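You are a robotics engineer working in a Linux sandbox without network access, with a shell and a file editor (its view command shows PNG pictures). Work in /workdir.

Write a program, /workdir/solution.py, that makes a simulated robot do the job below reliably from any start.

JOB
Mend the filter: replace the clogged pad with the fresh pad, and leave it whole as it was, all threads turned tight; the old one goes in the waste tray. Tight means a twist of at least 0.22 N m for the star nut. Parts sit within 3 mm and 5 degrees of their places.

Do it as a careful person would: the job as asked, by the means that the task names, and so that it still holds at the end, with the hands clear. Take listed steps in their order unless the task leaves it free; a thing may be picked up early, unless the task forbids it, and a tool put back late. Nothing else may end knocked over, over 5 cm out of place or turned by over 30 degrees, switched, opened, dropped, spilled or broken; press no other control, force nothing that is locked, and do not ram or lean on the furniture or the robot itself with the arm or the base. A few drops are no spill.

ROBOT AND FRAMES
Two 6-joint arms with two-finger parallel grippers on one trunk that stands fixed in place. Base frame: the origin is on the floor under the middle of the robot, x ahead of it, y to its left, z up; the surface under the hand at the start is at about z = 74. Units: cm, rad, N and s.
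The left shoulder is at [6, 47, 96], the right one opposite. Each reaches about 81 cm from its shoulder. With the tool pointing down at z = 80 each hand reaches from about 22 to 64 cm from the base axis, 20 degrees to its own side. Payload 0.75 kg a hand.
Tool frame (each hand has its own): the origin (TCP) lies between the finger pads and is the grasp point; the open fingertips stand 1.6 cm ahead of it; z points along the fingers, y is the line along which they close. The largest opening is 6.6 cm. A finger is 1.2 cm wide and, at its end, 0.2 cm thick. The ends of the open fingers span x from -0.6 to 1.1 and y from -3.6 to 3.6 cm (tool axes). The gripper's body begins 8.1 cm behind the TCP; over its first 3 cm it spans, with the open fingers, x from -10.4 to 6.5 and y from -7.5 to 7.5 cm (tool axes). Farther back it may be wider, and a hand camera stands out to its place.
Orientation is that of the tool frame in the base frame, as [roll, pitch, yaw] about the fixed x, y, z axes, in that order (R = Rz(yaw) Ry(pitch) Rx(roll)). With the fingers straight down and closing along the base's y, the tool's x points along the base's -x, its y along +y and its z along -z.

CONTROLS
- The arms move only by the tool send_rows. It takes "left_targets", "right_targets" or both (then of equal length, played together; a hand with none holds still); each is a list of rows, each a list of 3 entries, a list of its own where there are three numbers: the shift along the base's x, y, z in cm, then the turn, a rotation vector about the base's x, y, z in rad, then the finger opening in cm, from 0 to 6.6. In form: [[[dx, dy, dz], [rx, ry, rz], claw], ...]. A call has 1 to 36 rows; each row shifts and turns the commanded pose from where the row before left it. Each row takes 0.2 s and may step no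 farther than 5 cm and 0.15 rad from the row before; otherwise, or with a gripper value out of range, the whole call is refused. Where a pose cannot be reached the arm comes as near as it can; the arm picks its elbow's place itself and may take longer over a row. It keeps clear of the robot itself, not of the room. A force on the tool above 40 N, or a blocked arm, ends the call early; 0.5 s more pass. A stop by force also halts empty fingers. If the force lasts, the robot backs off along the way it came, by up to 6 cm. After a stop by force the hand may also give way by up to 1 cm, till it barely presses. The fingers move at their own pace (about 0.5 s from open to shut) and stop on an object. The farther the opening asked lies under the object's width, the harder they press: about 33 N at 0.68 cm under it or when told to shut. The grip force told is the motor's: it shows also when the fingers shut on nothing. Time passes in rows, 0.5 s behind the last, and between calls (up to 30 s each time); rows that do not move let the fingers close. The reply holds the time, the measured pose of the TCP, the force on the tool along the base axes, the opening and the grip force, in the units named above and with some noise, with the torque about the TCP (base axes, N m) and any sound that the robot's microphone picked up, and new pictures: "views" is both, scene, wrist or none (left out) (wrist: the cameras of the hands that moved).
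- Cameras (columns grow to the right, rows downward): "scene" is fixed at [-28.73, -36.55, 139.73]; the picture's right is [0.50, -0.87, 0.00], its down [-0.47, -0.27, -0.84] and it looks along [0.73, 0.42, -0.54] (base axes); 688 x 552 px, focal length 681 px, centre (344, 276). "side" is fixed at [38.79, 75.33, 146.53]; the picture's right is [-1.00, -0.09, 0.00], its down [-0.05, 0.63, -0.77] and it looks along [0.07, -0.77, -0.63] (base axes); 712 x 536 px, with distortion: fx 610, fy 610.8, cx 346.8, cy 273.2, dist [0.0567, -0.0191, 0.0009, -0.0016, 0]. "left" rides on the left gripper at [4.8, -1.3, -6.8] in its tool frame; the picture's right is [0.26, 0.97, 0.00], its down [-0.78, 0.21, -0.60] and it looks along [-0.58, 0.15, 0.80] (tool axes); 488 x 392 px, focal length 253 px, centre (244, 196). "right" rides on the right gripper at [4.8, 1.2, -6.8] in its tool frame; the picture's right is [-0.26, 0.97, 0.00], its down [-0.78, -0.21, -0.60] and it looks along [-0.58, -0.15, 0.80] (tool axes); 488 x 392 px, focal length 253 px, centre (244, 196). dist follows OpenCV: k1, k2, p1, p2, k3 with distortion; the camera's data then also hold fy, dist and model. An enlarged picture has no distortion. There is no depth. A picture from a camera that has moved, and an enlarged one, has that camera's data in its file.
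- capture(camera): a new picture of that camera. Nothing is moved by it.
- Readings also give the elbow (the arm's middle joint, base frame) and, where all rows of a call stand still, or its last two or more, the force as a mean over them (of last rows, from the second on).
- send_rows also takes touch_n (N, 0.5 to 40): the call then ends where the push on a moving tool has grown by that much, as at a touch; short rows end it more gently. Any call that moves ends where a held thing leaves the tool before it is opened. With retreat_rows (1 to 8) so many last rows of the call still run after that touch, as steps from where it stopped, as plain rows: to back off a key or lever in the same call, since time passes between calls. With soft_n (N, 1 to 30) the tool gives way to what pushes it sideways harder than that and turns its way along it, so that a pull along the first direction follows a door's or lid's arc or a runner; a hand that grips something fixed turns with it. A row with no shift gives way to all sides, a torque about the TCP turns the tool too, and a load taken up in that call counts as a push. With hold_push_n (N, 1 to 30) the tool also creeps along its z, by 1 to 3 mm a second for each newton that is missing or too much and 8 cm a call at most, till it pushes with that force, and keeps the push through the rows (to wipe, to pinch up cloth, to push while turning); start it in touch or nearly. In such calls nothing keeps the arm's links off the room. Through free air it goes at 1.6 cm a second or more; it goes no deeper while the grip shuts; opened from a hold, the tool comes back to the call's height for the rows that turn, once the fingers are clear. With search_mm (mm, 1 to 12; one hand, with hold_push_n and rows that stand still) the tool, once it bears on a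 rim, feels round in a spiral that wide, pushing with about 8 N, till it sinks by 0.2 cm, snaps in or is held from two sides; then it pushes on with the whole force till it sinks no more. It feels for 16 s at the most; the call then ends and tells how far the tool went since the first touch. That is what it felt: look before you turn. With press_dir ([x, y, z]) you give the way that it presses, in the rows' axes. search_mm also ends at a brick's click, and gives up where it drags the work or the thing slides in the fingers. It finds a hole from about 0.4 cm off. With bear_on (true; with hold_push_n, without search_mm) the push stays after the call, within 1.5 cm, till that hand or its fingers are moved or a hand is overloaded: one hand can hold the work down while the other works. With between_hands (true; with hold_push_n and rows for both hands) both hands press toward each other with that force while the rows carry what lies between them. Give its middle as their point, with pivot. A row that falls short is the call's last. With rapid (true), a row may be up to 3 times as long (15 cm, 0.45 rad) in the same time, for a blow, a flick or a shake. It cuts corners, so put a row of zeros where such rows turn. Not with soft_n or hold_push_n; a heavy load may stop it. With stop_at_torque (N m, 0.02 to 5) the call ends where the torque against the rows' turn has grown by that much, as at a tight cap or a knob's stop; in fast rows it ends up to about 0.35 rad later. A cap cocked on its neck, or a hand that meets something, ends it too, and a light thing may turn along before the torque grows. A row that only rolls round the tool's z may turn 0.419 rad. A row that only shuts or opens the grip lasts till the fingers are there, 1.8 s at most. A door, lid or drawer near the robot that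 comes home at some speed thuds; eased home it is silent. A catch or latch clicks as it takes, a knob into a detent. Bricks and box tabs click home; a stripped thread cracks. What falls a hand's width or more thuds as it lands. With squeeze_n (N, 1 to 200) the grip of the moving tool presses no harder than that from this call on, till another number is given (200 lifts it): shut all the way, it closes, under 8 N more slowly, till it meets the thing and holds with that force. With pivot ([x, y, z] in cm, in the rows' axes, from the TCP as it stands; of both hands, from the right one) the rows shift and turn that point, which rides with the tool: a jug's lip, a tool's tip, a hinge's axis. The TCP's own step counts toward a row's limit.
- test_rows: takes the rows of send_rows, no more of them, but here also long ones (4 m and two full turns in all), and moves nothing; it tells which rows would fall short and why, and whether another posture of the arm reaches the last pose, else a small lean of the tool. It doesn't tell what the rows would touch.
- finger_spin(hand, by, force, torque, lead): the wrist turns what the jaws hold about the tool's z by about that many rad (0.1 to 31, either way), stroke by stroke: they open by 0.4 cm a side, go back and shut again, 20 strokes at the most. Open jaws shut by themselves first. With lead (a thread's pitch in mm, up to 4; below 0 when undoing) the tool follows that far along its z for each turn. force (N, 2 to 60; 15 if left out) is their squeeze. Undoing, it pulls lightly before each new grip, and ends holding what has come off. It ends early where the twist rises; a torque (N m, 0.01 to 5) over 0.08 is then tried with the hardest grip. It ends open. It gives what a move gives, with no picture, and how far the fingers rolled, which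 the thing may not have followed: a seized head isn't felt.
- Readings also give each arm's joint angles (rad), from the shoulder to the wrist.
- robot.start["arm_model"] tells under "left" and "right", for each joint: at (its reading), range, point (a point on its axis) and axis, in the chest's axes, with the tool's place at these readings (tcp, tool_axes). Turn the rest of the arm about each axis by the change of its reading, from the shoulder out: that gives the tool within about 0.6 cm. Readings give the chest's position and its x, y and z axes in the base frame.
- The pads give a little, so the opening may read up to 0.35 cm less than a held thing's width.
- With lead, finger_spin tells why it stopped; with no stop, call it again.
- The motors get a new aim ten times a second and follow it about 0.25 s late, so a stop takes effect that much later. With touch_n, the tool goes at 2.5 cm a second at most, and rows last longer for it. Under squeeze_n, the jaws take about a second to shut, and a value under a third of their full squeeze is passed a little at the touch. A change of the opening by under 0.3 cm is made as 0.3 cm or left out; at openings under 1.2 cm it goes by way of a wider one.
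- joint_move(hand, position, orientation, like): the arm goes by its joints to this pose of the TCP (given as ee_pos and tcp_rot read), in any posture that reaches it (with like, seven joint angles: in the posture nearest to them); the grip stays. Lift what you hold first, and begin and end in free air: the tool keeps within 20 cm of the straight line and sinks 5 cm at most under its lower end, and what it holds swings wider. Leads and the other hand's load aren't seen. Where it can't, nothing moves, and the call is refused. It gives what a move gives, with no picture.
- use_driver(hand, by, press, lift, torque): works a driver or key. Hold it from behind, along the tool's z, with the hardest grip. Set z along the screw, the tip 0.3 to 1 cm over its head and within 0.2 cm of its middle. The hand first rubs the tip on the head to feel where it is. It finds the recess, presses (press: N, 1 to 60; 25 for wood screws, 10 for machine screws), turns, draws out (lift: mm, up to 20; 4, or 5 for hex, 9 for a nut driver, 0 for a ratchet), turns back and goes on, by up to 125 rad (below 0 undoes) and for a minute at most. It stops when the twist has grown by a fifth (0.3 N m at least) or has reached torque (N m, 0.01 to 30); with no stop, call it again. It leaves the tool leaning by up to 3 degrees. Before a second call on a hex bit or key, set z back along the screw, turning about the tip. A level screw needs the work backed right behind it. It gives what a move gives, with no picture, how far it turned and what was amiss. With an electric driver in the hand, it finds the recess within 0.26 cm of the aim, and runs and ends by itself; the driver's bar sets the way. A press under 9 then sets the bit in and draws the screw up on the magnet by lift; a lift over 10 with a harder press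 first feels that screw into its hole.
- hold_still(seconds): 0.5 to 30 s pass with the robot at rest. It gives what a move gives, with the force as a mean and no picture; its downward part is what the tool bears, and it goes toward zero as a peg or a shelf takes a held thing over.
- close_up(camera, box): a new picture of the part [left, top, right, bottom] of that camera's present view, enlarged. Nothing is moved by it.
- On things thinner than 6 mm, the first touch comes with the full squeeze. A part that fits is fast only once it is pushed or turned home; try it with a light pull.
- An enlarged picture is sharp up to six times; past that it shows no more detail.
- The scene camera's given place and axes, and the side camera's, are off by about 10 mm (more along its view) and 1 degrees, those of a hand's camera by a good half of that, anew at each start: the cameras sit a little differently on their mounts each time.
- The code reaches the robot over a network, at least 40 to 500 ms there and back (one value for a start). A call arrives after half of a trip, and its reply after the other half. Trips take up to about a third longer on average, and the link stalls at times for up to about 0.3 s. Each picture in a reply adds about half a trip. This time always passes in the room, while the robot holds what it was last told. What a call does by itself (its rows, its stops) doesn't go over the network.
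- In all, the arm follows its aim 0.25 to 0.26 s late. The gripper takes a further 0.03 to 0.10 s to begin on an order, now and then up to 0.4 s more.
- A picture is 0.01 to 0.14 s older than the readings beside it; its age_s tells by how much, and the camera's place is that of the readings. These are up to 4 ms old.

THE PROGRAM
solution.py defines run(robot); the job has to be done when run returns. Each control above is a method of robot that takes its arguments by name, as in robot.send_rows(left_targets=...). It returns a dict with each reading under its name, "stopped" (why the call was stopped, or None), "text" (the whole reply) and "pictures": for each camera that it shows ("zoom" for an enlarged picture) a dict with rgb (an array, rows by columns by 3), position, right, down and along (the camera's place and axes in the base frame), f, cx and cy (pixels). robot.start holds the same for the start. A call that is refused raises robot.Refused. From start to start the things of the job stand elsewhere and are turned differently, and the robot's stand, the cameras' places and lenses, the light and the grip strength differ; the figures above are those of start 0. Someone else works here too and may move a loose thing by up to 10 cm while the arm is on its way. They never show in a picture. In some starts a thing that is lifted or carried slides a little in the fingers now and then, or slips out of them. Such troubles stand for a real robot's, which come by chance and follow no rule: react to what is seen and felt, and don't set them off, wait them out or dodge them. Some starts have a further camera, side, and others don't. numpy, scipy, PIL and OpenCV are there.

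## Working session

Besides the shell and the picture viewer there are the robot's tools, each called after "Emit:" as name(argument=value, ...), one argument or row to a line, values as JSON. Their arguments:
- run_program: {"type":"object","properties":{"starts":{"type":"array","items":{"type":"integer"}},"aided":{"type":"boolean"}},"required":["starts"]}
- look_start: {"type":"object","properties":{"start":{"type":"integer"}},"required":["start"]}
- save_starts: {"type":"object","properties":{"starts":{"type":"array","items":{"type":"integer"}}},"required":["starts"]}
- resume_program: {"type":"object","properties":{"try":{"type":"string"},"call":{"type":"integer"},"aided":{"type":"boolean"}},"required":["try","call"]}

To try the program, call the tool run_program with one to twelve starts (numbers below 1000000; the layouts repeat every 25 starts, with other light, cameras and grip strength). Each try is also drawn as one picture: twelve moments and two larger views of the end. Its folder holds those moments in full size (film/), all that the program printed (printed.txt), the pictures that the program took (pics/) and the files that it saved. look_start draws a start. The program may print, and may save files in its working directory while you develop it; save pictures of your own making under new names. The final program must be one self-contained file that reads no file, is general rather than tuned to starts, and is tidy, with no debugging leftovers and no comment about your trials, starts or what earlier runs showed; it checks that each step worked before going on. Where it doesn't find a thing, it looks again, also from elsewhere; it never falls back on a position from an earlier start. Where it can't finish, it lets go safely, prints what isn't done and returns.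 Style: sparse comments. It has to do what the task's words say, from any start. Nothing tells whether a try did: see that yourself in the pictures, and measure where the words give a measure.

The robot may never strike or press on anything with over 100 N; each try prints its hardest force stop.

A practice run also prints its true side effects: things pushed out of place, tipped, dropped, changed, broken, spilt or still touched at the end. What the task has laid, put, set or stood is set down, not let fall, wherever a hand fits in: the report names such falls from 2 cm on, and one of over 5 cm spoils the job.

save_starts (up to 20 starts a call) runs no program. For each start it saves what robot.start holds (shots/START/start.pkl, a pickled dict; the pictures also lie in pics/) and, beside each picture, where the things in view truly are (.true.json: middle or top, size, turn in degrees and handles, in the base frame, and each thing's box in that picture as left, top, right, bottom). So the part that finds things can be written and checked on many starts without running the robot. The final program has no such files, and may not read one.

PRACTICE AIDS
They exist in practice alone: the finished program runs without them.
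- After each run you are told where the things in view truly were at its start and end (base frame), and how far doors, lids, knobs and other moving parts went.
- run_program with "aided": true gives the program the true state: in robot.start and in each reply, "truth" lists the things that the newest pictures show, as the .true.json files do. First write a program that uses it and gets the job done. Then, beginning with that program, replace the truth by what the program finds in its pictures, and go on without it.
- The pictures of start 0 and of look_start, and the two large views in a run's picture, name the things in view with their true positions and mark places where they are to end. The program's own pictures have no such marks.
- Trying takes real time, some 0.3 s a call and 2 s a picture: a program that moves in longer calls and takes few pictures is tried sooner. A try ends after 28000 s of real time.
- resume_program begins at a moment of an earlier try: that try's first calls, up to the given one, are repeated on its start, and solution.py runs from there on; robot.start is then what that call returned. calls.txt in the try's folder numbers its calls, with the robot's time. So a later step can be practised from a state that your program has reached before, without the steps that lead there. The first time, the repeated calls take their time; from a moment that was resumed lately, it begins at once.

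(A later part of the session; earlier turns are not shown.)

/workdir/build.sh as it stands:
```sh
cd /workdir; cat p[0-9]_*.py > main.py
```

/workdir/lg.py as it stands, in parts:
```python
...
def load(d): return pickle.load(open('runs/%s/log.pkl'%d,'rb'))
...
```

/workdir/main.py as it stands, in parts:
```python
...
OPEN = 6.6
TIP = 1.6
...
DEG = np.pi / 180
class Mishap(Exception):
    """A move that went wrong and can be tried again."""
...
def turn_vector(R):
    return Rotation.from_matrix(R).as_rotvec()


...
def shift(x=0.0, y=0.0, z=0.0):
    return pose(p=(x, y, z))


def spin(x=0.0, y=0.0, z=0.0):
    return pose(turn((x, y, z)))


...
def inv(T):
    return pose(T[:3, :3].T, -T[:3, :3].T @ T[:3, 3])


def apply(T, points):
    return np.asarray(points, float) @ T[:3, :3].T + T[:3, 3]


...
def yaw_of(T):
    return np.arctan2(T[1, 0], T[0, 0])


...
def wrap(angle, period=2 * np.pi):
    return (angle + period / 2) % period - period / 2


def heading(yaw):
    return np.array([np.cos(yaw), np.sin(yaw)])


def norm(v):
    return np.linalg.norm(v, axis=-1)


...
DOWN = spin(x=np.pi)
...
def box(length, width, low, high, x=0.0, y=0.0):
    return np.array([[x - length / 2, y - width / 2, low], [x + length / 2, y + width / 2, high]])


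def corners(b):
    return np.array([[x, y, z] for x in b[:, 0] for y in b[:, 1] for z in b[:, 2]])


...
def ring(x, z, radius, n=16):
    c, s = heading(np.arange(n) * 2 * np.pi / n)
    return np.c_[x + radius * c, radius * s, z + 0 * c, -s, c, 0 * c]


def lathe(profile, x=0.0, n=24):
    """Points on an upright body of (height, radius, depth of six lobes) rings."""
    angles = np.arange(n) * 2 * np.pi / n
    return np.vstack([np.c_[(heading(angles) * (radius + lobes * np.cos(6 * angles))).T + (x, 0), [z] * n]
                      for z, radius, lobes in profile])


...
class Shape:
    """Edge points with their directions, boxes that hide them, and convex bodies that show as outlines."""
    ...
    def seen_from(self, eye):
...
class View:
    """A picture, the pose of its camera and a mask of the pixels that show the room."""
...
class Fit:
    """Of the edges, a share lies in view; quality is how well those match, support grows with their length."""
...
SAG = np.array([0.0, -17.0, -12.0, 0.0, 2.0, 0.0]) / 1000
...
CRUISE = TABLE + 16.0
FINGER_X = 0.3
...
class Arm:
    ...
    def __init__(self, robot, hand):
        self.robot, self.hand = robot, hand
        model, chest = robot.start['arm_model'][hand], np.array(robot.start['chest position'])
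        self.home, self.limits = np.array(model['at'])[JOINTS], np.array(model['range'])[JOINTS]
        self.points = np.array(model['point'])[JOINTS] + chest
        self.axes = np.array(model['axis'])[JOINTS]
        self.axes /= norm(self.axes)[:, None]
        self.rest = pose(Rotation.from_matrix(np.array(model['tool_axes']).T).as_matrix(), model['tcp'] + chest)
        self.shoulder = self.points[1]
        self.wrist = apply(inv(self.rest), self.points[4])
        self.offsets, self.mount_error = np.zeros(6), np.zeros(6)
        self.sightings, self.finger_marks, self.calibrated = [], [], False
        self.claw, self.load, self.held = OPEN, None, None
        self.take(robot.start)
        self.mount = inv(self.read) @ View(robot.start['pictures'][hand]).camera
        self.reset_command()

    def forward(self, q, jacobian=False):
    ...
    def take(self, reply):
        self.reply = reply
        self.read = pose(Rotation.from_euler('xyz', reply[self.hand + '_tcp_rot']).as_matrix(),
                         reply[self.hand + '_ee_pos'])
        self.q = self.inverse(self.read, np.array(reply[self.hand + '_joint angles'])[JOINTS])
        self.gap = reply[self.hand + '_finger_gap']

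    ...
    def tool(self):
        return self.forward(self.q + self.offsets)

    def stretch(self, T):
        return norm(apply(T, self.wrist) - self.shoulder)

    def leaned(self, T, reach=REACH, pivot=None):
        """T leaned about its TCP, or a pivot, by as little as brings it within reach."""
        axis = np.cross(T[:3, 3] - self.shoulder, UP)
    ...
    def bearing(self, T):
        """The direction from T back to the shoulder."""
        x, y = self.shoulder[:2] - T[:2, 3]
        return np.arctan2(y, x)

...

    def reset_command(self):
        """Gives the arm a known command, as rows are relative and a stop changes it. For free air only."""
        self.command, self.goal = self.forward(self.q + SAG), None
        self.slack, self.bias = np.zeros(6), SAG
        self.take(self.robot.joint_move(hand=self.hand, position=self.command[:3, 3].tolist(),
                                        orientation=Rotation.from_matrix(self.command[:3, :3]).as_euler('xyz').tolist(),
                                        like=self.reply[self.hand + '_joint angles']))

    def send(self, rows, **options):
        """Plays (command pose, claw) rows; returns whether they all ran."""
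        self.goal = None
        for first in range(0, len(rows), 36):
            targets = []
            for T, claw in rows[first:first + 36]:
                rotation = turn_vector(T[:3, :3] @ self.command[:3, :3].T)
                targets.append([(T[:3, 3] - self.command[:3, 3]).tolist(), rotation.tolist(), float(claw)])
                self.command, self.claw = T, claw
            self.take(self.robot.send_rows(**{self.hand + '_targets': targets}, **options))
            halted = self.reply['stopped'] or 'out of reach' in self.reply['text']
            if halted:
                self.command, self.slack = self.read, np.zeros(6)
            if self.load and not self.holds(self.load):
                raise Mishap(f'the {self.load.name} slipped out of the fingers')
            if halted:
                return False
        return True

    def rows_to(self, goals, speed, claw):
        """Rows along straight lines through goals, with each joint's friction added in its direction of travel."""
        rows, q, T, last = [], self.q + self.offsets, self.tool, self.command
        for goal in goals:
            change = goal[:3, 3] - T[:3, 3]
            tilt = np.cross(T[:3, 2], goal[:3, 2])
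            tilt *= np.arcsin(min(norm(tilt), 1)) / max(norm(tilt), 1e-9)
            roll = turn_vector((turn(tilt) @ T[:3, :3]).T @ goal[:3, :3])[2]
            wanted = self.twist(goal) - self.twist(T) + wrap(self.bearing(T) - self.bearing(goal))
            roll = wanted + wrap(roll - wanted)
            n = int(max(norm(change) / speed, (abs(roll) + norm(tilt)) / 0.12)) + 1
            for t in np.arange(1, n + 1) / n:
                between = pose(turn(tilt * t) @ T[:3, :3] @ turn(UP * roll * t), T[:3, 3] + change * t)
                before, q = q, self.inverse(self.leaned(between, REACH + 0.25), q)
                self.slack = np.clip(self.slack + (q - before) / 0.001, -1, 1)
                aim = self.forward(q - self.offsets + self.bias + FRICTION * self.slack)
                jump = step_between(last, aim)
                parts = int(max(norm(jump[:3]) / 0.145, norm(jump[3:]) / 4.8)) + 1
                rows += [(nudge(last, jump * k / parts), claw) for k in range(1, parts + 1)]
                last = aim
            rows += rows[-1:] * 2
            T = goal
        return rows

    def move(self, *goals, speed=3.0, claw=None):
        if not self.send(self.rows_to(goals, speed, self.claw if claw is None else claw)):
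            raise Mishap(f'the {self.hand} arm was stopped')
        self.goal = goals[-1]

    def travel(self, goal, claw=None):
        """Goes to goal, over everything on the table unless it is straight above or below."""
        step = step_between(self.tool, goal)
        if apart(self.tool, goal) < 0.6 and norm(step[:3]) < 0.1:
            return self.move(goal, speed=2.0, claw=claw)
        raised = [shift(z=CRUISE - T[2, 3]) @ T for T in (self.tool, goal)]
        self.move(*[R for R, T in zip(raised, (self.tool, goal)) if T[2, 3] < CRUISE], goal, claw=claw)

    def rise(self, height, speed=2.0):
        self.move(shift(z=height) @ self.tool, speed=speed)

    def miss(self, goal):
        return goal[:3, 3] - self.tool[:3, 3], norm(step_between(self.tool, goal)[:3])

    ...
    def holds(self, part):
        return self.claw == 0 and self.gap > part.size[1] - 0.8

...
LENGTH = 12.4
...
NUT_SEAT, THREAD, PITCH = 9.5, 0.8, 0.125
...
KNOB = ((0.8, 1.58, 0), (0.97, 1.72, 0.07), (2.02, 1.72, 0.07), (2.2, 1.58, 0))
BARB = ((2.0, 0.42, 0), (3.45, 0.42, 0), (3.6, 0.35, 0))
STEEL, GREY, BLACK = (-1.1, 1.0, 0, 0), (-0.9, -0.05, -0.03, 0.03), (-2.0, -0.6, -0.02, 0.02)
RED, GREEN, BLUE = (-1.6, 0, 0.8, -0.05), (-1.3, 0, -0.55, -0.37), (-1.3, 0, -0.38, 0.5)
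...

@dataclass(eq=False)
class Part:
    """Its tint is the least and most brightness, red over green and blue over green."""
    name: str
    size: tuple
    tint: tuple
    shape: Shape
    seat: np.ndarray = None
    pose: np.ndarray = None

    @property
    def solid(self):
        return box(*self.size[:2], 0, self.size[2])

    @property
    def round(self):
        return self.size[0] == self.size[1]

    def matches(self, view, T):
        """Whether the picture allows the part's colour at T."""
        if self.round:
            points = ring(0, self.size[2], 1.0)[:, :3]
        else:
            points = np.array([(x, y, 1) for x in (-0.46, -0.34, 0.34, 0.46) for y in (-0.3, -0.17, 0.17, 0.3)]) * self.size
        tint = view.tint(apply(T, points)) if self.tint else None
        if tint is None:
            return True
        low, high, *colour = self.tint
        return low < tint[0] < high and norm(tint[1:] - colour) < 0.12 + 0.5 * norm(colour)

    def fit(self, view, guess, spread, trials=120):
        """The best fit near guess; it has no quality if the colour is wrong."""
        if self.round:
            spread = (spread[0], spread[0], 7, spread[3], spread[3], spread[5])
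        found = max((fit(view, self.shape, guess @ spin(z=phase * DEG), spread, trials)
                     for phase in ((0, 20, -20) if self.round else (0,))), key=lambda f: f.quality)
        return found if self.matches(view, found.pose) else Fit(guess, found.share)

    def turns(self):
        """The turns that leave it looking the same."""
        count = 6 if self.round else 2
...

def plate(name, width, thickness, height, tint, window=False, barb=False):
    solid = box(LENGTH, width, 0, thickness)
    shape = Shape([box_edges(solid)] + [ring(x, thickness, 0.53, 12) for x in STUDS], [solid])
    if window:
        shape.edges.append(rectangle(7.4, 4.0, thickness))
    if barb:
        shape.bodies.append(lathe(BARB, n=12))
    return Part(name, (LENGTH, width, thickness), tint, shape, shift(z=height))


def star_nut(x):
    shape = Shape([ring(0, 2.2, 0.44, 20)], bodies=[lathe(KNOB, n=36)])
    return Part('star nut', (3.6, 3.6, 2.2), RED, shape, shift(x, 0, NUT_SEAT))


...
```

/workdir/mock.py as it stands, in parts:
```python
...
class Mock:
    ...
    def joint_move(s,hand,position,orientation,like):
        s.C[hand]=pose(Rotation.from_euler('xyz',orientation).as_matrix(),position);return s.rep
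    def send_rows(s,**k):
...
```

View /workdir/pics/a.png

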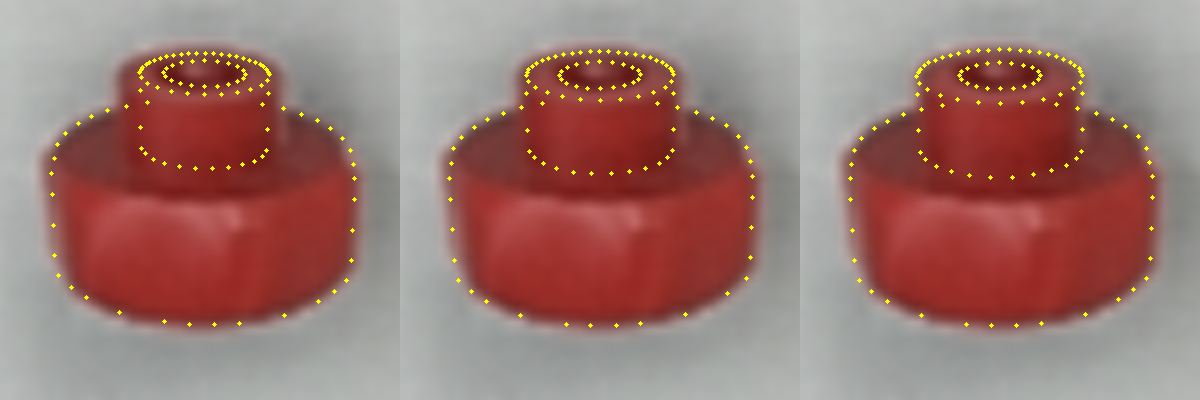

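```bash
cd /workdir && python3 - <<'E'
def sub(s,a,b,n=1):
    assert s.count(a)>=1,a
    return s.replace(a,b)
s=open('p3_arm.py').read()
s=sub(s,'''    def stretch(self, T):
        return norm(apply(T, self.wrist) - self.shoulder)
''','''    def stretch(self, T):
        """From shoulder to wrist; a low wrist counts for more, as the shoulder nears its end stop."""
        way = apply(T, self.wrist) - self.shoulder
        return max(norm(way), norm(way) / np.cos(max(10 * DEG - np.arcsin(way[2] / norm(way)), 0)) - 0.4)
''')
a=s.index('    def reset_command');b=s.index('    def rows_to')
s=s[:a]+'''    def reset_command(self):
        """Gives the arm a known command, as rows are relative and a stop changes it. For free air only."""
        command = self.forward(self.q + SAG)
        angles = Rotation.from_matrix(command[:3, :3]).as_euler('xyz')
        try:
            self.take(self.robot.joint_move(hand=self.hand, position=command[:3, 3].tolist(), orientation=angles.tolist(),
                                            like=self.reply[self.hand + '_joint angles']))
        except self.robot.Refused:
            return
        self.command, self.goal, self.slack, self.bias = command, None, np.zeros(6), SAG

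    def targets(self, rows):
        befores = [self.command] + [T for T, _ in rows]
        return {self.hand + '_targets': [[(T[:3, 3] - before[:3, 3]).tolist(),
                                          turn_vector(T[:3, :3] @ before[:3, :3].T).tolist(), float(claw)]
                                         for before, (T, claw) in zip(befores, rows)]}

    def send(self, rows, **options):
        """Plays (command pose, claw) rows; returns whether they all ran."""
        self.goal = None
        for first in range(0, len(rows), 36):
            batch = rows[first:first + 36]
            self.take(self.robot.send_rows(**self.targets(batch), **options))
            self.command, self.claw = batch[-1]
            halted = self.reply['stopped'] or 'out of reach' in self.reply['text']
            if halted:
                self.command, self.slack = self.read, np.zeros(6)
            if self.load and not self.holds(self.load):
                raise Mishap(f'the {self.load.name} slipped out of the fingers')
            if halted:
                return False
        return True

'''+s[b:]
s=sub(s,'''        self.mount = inv(self.read) @ View(robot.start['pictures'][hand]).camera
''','''        self.mount = inv(self.read) @ View(robot.start['pictures'][hand]).camera
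        self.command, self.goal, self.slack, self.bias = self.read, None, np.zeros(6), SAG
''')
a=s.index('    def travel');b=s.index('    def rise')
s=s[:a]+'''    def route(self, goal):
        """The way to goal over everything on the table."""
        return [shift(z=CRUISE - T[2, 3]) @ T for T in (self.tool, goal) if T[2, 3] < CRUISE] + [goal]

    def travel(self, goal, claw=None):
        self.move(*self.route(goal), claw=claw)

    def reaches(self, goal):
        """Asks the robot whether it can go to goal."""
        slack = self.slack
        rows = self.rows_to(self.route(goal), 4.5, OPEN)
        self.slack = slack
        return 'short' not in self.robot.test_rows(**self.targets(rows[::-4][::-1]))['text']

'''+s[b:]
s=sub(s,'''    def miss(self, goal):''','''    def retreat(self, height):
        """Goes up to this height, nearer to the shoulder where straight up is out of reach."""
        for back in (0, 2, 4):
            goal = shift(*back * heading(self.bearing(self.tool)), max(height - self.tool[2, 3], 0.5)) @ self.tool
            if self.send(self.rows_to([goal], 2.0, self.claw)):
                break
        self.reset_command()

    def miss(self, goal):''')
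open('p3_arm.py','w').write(s)

s=open('p4_parts.py').read()
s=sub(s,"BARB = (","HUB = ((0, 0.9, 0), (0.8, 0.9, 0))\nKNOB_MIDDLE = 1.5\nBARB = (")
a=s.index('@dataclass(eq=False)');b=s.index('def plate(')
s=s[:a]+'''@dataclass(eq=False)
class Part:
    """Its tint is the least and most brightness, red over green and blue over green.

    Its grips are (awkwardness, tool pose in the part's frame) pairs.
    """
    name: str
    size: tuple
    tint: tuple
    shape: Shape
    seat: np.ndarray = None
    grips: list = None
    pose: np.ndarray = None

    @property
    def solid(self):
        return box(*self.size[:2], 0, self.size[2])

    @property
    def round(self):
        return self.size[0] == self.size[1]

    def lowest(self, T):
        return apply(T, np.vstack(self.shape.bodies) if self.round else corners(self.solid))[:, 2].min()

    def matches(self, view, T):
        """Whether the picture allows the part's colour at T."""
        if self.round:
            points = ring(0, self.size[2], 1.0)[:, :3]
        else:
            points = np.array([(x, y, 1) for x in (-0.46, -0.34, 0.34, 0.46) for y in (-0.3, -0.17, 0.17, 0.3)]) * self.size
        tint = view.tint(apply(T, points)) if self.tint else None
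        if tint is None:
            return True
        low, high, *colour = self.tint
        return low < tint[0] < high and norm(tint[1:] - colour) < 0.12 + 0.5 * norm(colour)

    def fit(self, views, guess, spread, trials=120):
        """The best fit near guess; it has no quality if the colour is wrong."""
        if self.round:
            spread = (spread[0], spread[0], 7, spread[3], spread[3], spread[5])
        found = max((fit(views, self.shape, guess @ spin(z=phase * DEG), spread, trials)
                     for phase in ((0, 20, -20) if self.round else (0,))), key=lambda f: f.quality)
        return found if np.mean([self.matches(view, found.pose) for view in views]) > 0.5 else Fit(guess, found.share)

    def turns(self):
        """The turns that leave it looking the same."""
        count = 6 if self.round else 2
        return [spin(z=2 * np.pi * k / count) for k in range(count)]

    def turned_like(self, T, model):
        return min((T @ R for R in self.turns()), key=lambda P: abs(wrap(yaw_of(P) - yaw_of(model))))


def fingertips(x, z, lean=0.0):
    """The tool's pose with the fingertips at this point."""
    return shift(x, 0, z) @ spin(y=lean) @ DOWN @ shift(-FINGER_X, 0, -TIP)


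'''+s[b:]
s=sub(s,'''    return Part(name, (LENGTH, width, thickness), tint, shape, shift(z=height))
''','''    holds = [(x, lean) for x in (1.8, 3.6) for lean in (0, 0.15, 0.3, 0.45, -0.15)] + [(-3.6, -0.15), (-3.6, -0.4)]
    grips = [(0.15 * abs(x) + abs(lean) + (x < 0), fingertips(x, 0.2 * thickness + 0.5 * abs(lean), lean))
             for x, lean in holds]
    return Part(name, (LENGTH, width, thickness), tint, shape, shift(z=height), grips)
''')
s=sub(s,'''    shape = Shape([ring(0, 2.2, 0.44, 20)], bodies=[lathe(KNOB, n=36)])
    return Part('star nut', (3.6, 3.6, 2.2), RED, shape, shift(x, 0, NUT_SEAT))
''','''    solids = [box(*size, 0.8, 2.2) for size in ((3.1, 1.4), (2.4, 2.4), (1.4, 3.1))] + [box(1.25, 1.25, 0, 0.9)]
    shape = Shape([ring(0, z, 0.44, 20) for z in (0, 2.2)] + [ring(0, 0, 0.9)], solids, [lathe(KNOB, n=36), lathe(HUB)])
    return Part('star nut', (3.6, 3.6, 2.2), RED, shape, shift(x, 0, NUT_SEAT), [(0, fingertips(0, 0.9))])
''')
open('p4_parts.py','w').write(s)
E
python3 - <<'E'
import numpy as np
import sys;sys.path.insert(0,'/workdir')
import os;os.system('sh /workdir/build.sh')
from main import *
n=star_nut(0);old=Shape([ring(0, 2.2, 0.44, 20)], bodies=[lathe(KNOB, n=36)])
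for a in (10,25,35,45,55):
    eye=np.array([np.sin(a*DEG)*np.cos(.3),np.sin(a*DEG)*np.sin(.3),np.cos(a*DEG)])*10+(0,0,1)
    print(a,len(n.shape.seen_from(eye)[0]),len(old.seen_from(eye)[0]))
E
```

```text
10 56 56
25 56 58
35 58 60
45 61 62
55 72 61
```

```bash
cd /workdir && ls && cat build.sh && wc -l p[0-9]_*.py && cat p1_*.py
```

```text
__pycache__
build.sh
cal1.pkl
cal1.py
cal2.py
crop.py
dev.py
devjob.py
exp.py
exp2.py
fing.py
fr.py
fr2.py
fr3.py
fr4.py
kin.py
lg.py
lib0.py
main.py
mock.py
mont.py
orth.py
ov.py
p1_geo.py
p2_vis.py
p3_arm.py
p4_parts.py
p5_job.py
pics
rect.py
replay.py
runs
sb.py
shots
slips.py
solution.py
start0
summ.py
t1.py
t2.py
t3.py
t4.py
tr.py
truth.py
vis.py
cd /workdir; cat p[0-9]_*.py > main.py
  107 p1_geo.py
  249 p2_vis.py
  282 p3_arm.py
  122 p4_parts.py
  585 p5_job.py
 1345 total
"""Replace the clogged pad of a plate filter.

The hand cameras find every part by fitting its edges; each arm calibrates itself on what it sees.
Lengths are in cm, poses are 4x4 matrices, and a part's origin is the middle of its underside.
"""
from dataclasses import dataclass, field
from itertools import combinations

import cv2
import numpy as np
from scipy.optimize import least_squares
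from scipy.spatial.transform import Rotation

TABLE = 74.0
OPEN = 6.6
TIP = 1.6
UP = np.array([0.0, 0.0, 1.0])
DEG = np.pi / 180


class Mishap(Exception):
    """A move that went wrong and can be tried again."""


class Trouble(Exception):
    """A step that could not be done."""


# ---------------------------------------------------------------- geometry

def turn(v):
    return cv2.Rodrigues(np.array(v, float))[0]


def turn_vector(R):
    return Rotation.from_matrix(R).as_rotvec()


def pose(R=np.eye(3), p=(0, 0, 0)):
    T = np.eye(4)
    T[:3, :3], T[:3, 3] = R, p
    return T


def shift(x=0.0, y=0.0, z=0.0):
    return pose(p=(x, y, z))


def spin(x=0.0, y=0.0, z=0.0):
    return pose(turn((x, y, z)))


def upright(x, y, yaw, z=TABLE):
    return shift(x, y, z) @ spin(z=yaw)


def inv(T):
    return pose(T[:3, :3].T, -T[:3, :3].T @ T[:3, 3])


def apply(T, points):
    return np.asarray(points, float) @ T[:3, :3].T + T[:3, 3]


def nudge(T, step):
    """T turned by step[:3] and shifted by step[3:], in its own axes."""
    return T @ pose(turn(step[:3]), step[3:])


def step_between(A, B):
    D = inv(A) @ B
    return np.r_[turn_vector(D[:3, :3]), D[:3, 3]]


def yaw_of(T):
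    return np.arctan2(T[1, 0], T[0, 0])


def tilt_of(T):
    return np.arccos(np.clip(T[2, 2], -1, 1))


def levelled(T, height=0.0):
    """T set upright about the point at this height on its axis."""
    x, y, z = apply(T, (0, 0, height))
    return upright(x, y, yaw_of(T), z - height)


def wrap(angle, period=2 * np.pi):
    return (angle + period / 2) % period - period / 2


def heading(yaw):
    return np.array([np.cos(yaw), np.sin(yaw)])


def norm(v):
    return np.linalg.norm(v, axis=-1)


def apart(A, B):
    return norm(A[:2, 3] - B[:2, 3])


DOWN = spin(x=np.pi)
REVERSED = spin(z=np.pi)
```

```bash
cd /workdir && cat p2_*.py
```

```text
# ---------------------------------------------------------------- shapes

def box(length, width, low, high, x=0.0, y=0.0):
    return np.array([[x - length / 2, y - width / 2, low], [x + length / 2, y + width / 2, high]])


def corners(b):
    return np.array([[x, y, z] for x in b[:, 0] for y in b[:, 1] for z in b[:, 2]])


def line(a, b, step=0.5):
    a, b = np.array(a, float), np.array(b, float)
    n = max(int(norm(b - a) / step), 1)
    return np.c_[a + np.outer((np.arange(n) + 0.5) / n, b - a), np.tile((b - a) / norm(b - a), (n, 1))]


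def loop(points, step=0.5):
    return np.vstack([line(a, b, step) for a, b in zip(points, np.roll(points, -1, 0))])


def rectangle(length, width, z):
    return loop(np.array([[1, 1, 1], [-1, 1, 1], [-1, -1, 1], [1, -1, 1]]) * [length / 2, width / 2, z])


def box_edges(b):
    c = corners(b)
    return np.vstack([line(c[i], c[i + k]) for k in (1, 2, 4) for i in range(8) if not i & k])


def ring(x, z, radius, n=16):
    c, s = heading(np.arange(n) * 2 * np.pi / n)
    return np.c_[x + radius * c, radius * s, z + 0 * c, -s, c, 0 * c]


def lathe(profile, x=0.0, n=24):
    """Points on an upright body of (height, radius, depth of six lobes) rings."""
    angles = np.arange(n) * 2 * np.pi / n
    return np.vstack([np.c_[(heading(angles) * (radius + lobes * np.cos(6 * angles))).T + (x, 0), [z] * n]
                      for z, radius, lobes in profile])


def silhouette(points, eye):
    rays = points - eye
    along, *across = np.linalg.svd(rays.mean(0)[None])[2]
    flat = rays @ np.transpose(across) / (rays @ along)[:, None]
    return loop(points[cv2.convexHull(flat.astype(np.float32) * 1000, returnPoints=False)[:, 0]], 0.3)


@dataclass
class Shape:
    """Edge points with their directions, boxes that hide them, and convex bodies that show as outlines."""
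    edges: list
    solids: list = field(default_factory=list)
    bodies: list = field(default_factory=list)

    def seen_from(self, eye):
        edges = self.edges + [silhouette(body, eye) for body in self.bodies]
        edges = np.vstack(edges)
        points = edges[:, :3]
        rays = eye - points + 1e-9
        free = np.ones(len(points), bool)
        for b in self.solids:
            t0, t1 = (b[0] + 0.02 - points) / rays, (b[1] - 0.02 - points) / rays
            enter, leave = np.minimum(t0, t1).max(1), np.maximum(t0, t1).min(1)
            free &= ~((enter < leave) & (leave > 0) & (enter < 1))
        return points[free], edges[free, 3:]


# ---------------------------------------------------------------- pictures

class View:
    """A picture, the pose of its camera and a mask of the pixels that show the room."""

    def __init__(self, picture, camera=None):
        self.rgb = picture['rgb']
        self.f, self.centre = picture['f'], np.array([picture['cx'], picture['cy']]) - 0.5
        axes = np.array([picture['right'], picture['down'], picture['along']]).T
        self.camera = pose(Rotation.from_matrix(axes).as_matrix(), picture['position']) if camera is None else camera
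        self.log = cv2.GaussianBlur(np.log(self.rgb.astype(np.float32) + 20), (0, 0), 0.7)
        self.clear = np.zeros(self.rgb.shape[:2], np.uint8)
        self.clear[2:-2, 2:-2] = 1

    def pixels(self, points):
        p = apply(inv(self.camera), points)
        return self.f * p[..., :2] / np.maximum(p[..., 2:], 0.3) + self.centre

    def on_plane(self, pixel, z):
        ray = self.camera[:3, :3] @ np.r_[(pixel - self.centre) / self.f, 1]
        return self.camera[:3, 3] + ray * (z - self.camera[2, 3]) / min(ray[2], -1e-3)

    def cover(self, points, margin=3):
        hull = cv2.convexHull(np.clip(self.pixels(points), -2e4, 2e4).astype(np.int32))
        cv2.fillConvexPoly(self.clear, hull, 0)
        cv2.polylines(self.clear, [hull], True, 0, 2 * margin)

    def sample(self, image, pixels):
        flat = pixels.astype(np.float32).reshape(len(pixels), -1, 2)
        return cv2.remap(image, flat, None, cv2.INTER_LINEAR).reshape(*pixels.shape[:-1], -1)

    def shows(self, pixels):
        return self.sample(self.clear, pixels)[..., 0] > 0

    def tint(self, points):
        """Brightness, red over green and blue over green at these points, against the picture's white."""
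        pixels = self.pixels(points)
        if self.shows(pixels).sum() < 3:
            return None
        greys = self.log[::4, ::4].reshape(-1, 3)
        greys = greys[np.ptp(greys, axis=1) < max(0.28, np.percentile(np.ptp(greys, axis=1), 40))]
        greys = greys[np.argsort(greys.sum(1))]
        white = np.median(greys[len(greys) * 11 // 20:len(greys) * 9 // 10], 0)
        r, g, b = np.median(self.sample(self.log, pixels)[self.shows(pixels)], 0) - white
        return np.array([(r + g + b) / 3, r - g, b - g])


@dataclass
class Fit:
    """Of the edges, a share lies in view; quality is how well those match, support grows with their length."""
    pose: np.ndarray = None
    share: float = 0.0
    quality: float = 0.0
    support: float = 0.0
    information: np.ndarray = None


def edge_peaks(view, shape, T, spread):
    """Edges in the picture across each visible model edge, and how a step of T moves the model edge."""
    points, along = shape.seen_from(apply(inv(T), view.camera[:3, 3]))
    pixels = view.pixels(apply(T, points))
    keep = view.shows(pixels)
    if keep.sum() < 12:
        return None
    points, along, pixels = points[keep], along[keep], pixels[keep]
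    tangent = view.pixels(apply(T, points + 0.01 * along)) - pixels
    tangent /= norm(tangent)[:, None] + 1e-12
    normal = tangent[:, ::-1] * (1, -1)
    J = np.stack([((view.pixels(apply(nudge(T, s), points)) - pixels) * normal).sum(1) / 1e-4
                  for s in np.eye(6) * 1e-4], 1)
    reach = int(np.clip(3 * norm(J * spread).max(), 4, 70))
    offsets = np.arange(-reach - 0.5, reach + 0.6, 0.5)
    across = pixels[:, None] + offsets[None, :, None] * normal[:, None]
    profile = np.mean([view.sample(view.log, across + k * tangent[:, None]) for k in (-2, 0, 2)], 0)
    slope = norm(profile[:, 2:] - profile[:, :-2]) * view.shows(across[:, 1:-1])
    before, here, after = slope[:, :-2], slope[:, 1:-1], slope[:, 2:]
    strength = (here > before) * (here >= after) * (before * after > 0) * here ** 2 / (here ** 2 + 0.06 ** 2)
    place = offsets[2:-2] + 0.25 * (before - after) / np.minimum(before - 2 * here + after, -1e-6)
    best = np.argsort(-strength, 1)[:, :8]
    weight = 1 / np.exp(-(norm(pixels[:, None] - pixels) / 4) ** 2).sum(1)
    return J, np.take_along_axis(place, best, 1), np.take_along_axis(strength, best, 1), weight, [keep.mean()]


def settle_edges(peaks, steps, widths, home, spread):
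    """Pulls each trial step onto the nearest edges; returns the best, its quality and its information."""
    J, place, strength, weight, _ = peaks
    prior = np.diag(1 / spread ** 2)
    for width in widths:
        miss = place[None] - (steps @ J.T)[..., None]
        pull = strength / (1 + (miss / width) ** 2) ** 2
        nearest = pull.argmax(2)[..., None]
        miss, pull = (np.take_along_axis(a, nearest, 2)[..., 0] for a in (miss, pull))
        weighted = J.T * (pull * weight)[:, None] * (0.8 / width ** 2)
        information = weighted @ J
        gradient = weighted @ miss[..., None] + ((home - steps) @ prior)[..., None]
        steps = steps + np.linalg.solve(information + prior, gradient)[..., 0]
    best = np.argmax(0.4 * pull @ weight - 0.5 * (((steps - home) / spread) ** 2).sum(1))
    return steps[best], pull[best] @ weight / weight.sum(), information[best]


def fit(views, shape, guess, spread, trials=120):
    """The pose near guess whose edges match the pictures; spread is (degrees x3, cm x3) in the part's axes."""
    spread = np.array(spread, float) * [DEG, DEG, DEG, 1, 1, 1]
    rng = np.random.default_rng(0)
    T = guess
    for scale, count, widths in ((1, trials, (8, 6, 4, 3, 2, 2, 1.5)), (0.3, trials // 3, (3, 2, 2, 1.5, 1.5)),
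                                 (0, 1, (1.5, 1.2, 1.2, 1.2))):
        peaks = filter(None, (edge_peaks(view, shape, T, spread * scale) for view in views))
        peaks = [np.concatenate(column) for column in zip(*peaks)]
        if not peaks:
            return Fit(guess)
        steps = rng.normal(size=(count, 6)) * spread * scale
        steps[0] = 0
        step, quality, information = settle_edges(peaks, steps, widths, step_between(T, guess), spread)
        T = nudge(T, step)
    weight, shares = peaks[3:]
    return Fit(T, shares.max(), quality, weight.sum() * (quality - 0.3), information)


def rectangles(view, length, width, centre, span, tilt=np.eye(4)):
    """(score, pose) of the rectangles of this size and tilt that the picture's edges suggest round a point."""
    cell = max(0.25, span / 300)
    n, along, across = int(span / cell), round(length / cell / 2), round(width / cell / 2)
    lens = np.array([[view.f, 0, view.centre[0]], [0, view.f, view.centre[1]], [0, 0, 1]])
    peaks = []
    for yaw in np.arange(0, 180, 4) * DEG:
        origin = shift(*centre) @ spin(z=yaw) @ tilt @ shift(-span / 2, -span / 2)
        H = lens @ (inv(view.camera) @ origin)[:3, [0, 1, 3]] * [cell, cell, 1]
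        flat, clear = (cv2.warpPerspective(image, H, (n, n), flags=cv2.WARP_INVERSE_MAP | cv2.INTER_LINEAR)
                       for image in (view.log, view.clear))
        clear = cv2.erode(clear, np.ones((3, 3)))
        gx, gy = (cv2.transform(cv2.Sobel(flat, -1, k, 1 - k) ** 2, np.ones((1, 3))) for k in (1, 0))
        lean = (gy - gx) / (gx + gy + 0.05) * clear
        long, short = (cv2.dilate(cv2.blur(sign * lean + np.float32(0.25) * (clear == 0), size), np.ones((2, 2)))
                       for sign, size in ((1, (2 * along - 1, 1)), (-1, (1, 2 * across - 1))))
        sides = np.array([np.roll(long, k * across, 0) for k in (-1, 1)]
                         + [np.roll(short, k * along, 1) for k in (-1, 1)])
        score = (sides[:2].mean(0) + sides.mean(0) + sides.min(0)) / 3
        for row, column in np.argwhere((score == cv2.dilate(score, np.ones((9, 9)))) & (score > 0.3)):
            if along < min(row, column) and max(row, column) < n - along:
                peaks.append((score[row, column], origin @ shift((column - 0.5) * cell, (row - 0.5) * cell)))
    return peaks


def distinct(peaks, count):
    """The best poses among these (score, pose) pairs, without near repeats."""
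    kept = []
    for _, T in sorted(peaks, key=lambda peak: -peak[0])[:3000]:
        if all(norm(T[:3, 3] - K[:3, 3]) > 1.2 or np.abs(np.diag(T[:3, :3].T @ K[:3, :3])).min() < 0.97 for K in kept):
            kept.append(T)
            if len(kept) == count:
                break
    return kept


def red_spots(view, z, width):
    """Middles, at height z, of the red patches that are about this wide there."""
    r, g, b = cv2.split(cv2.GaussianBlur(view.rgb.astype(np.float32), (0, 0), 0.8) + 2)
    red = (r > 1.7 * g) & (r > 1.7 * b) & (r > 45) & (g < 1.5 * b + 8) & (b < 1.3 * g + 6)
    spots = []
    for outline in cv2.findContours(red.astype(np.uint8), cv2.RETR_EXTERNAL, cv2.CHAIN_APPROX_NONE)[0]:
        middle, radius = cv2.minEnclosingCircle(outline)
        point = view.on_plane(np.array(middle), z)
        if 0.55 < 2 * radius * apply(inv(view.camera), point)[2] / view.f / width < 1.7:
            spots.append(point)
    return spots



def red_bodies(views, width):
    """Points in space where the red patches of two pictures agree."""
    rays = [(view.camera[:3, 3], spot) for view in views for spot in red_spots(view, TABLE + 5, width)]
    found = []
    for (eye, spot), (other_eye, other_spot) in combinations(rays, 2):
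        if norm(eye - other_eye) > 3:
            (s, t), *_ = np.linalg.lstsq(np.c_[spot - eye, other_eye - other_spot], other_eye - eye, rcond=None)
            a, b = eye + s * (spot - eye), other_eye + t * (other_spot - other_eye)
            if norm(a - b) < 0.7 and TABLE < a[2] < TABLE + 15:
                found.append((-norm(a - b), shift(*(a + b) / 2)))
    return distinct(found, 5)
```

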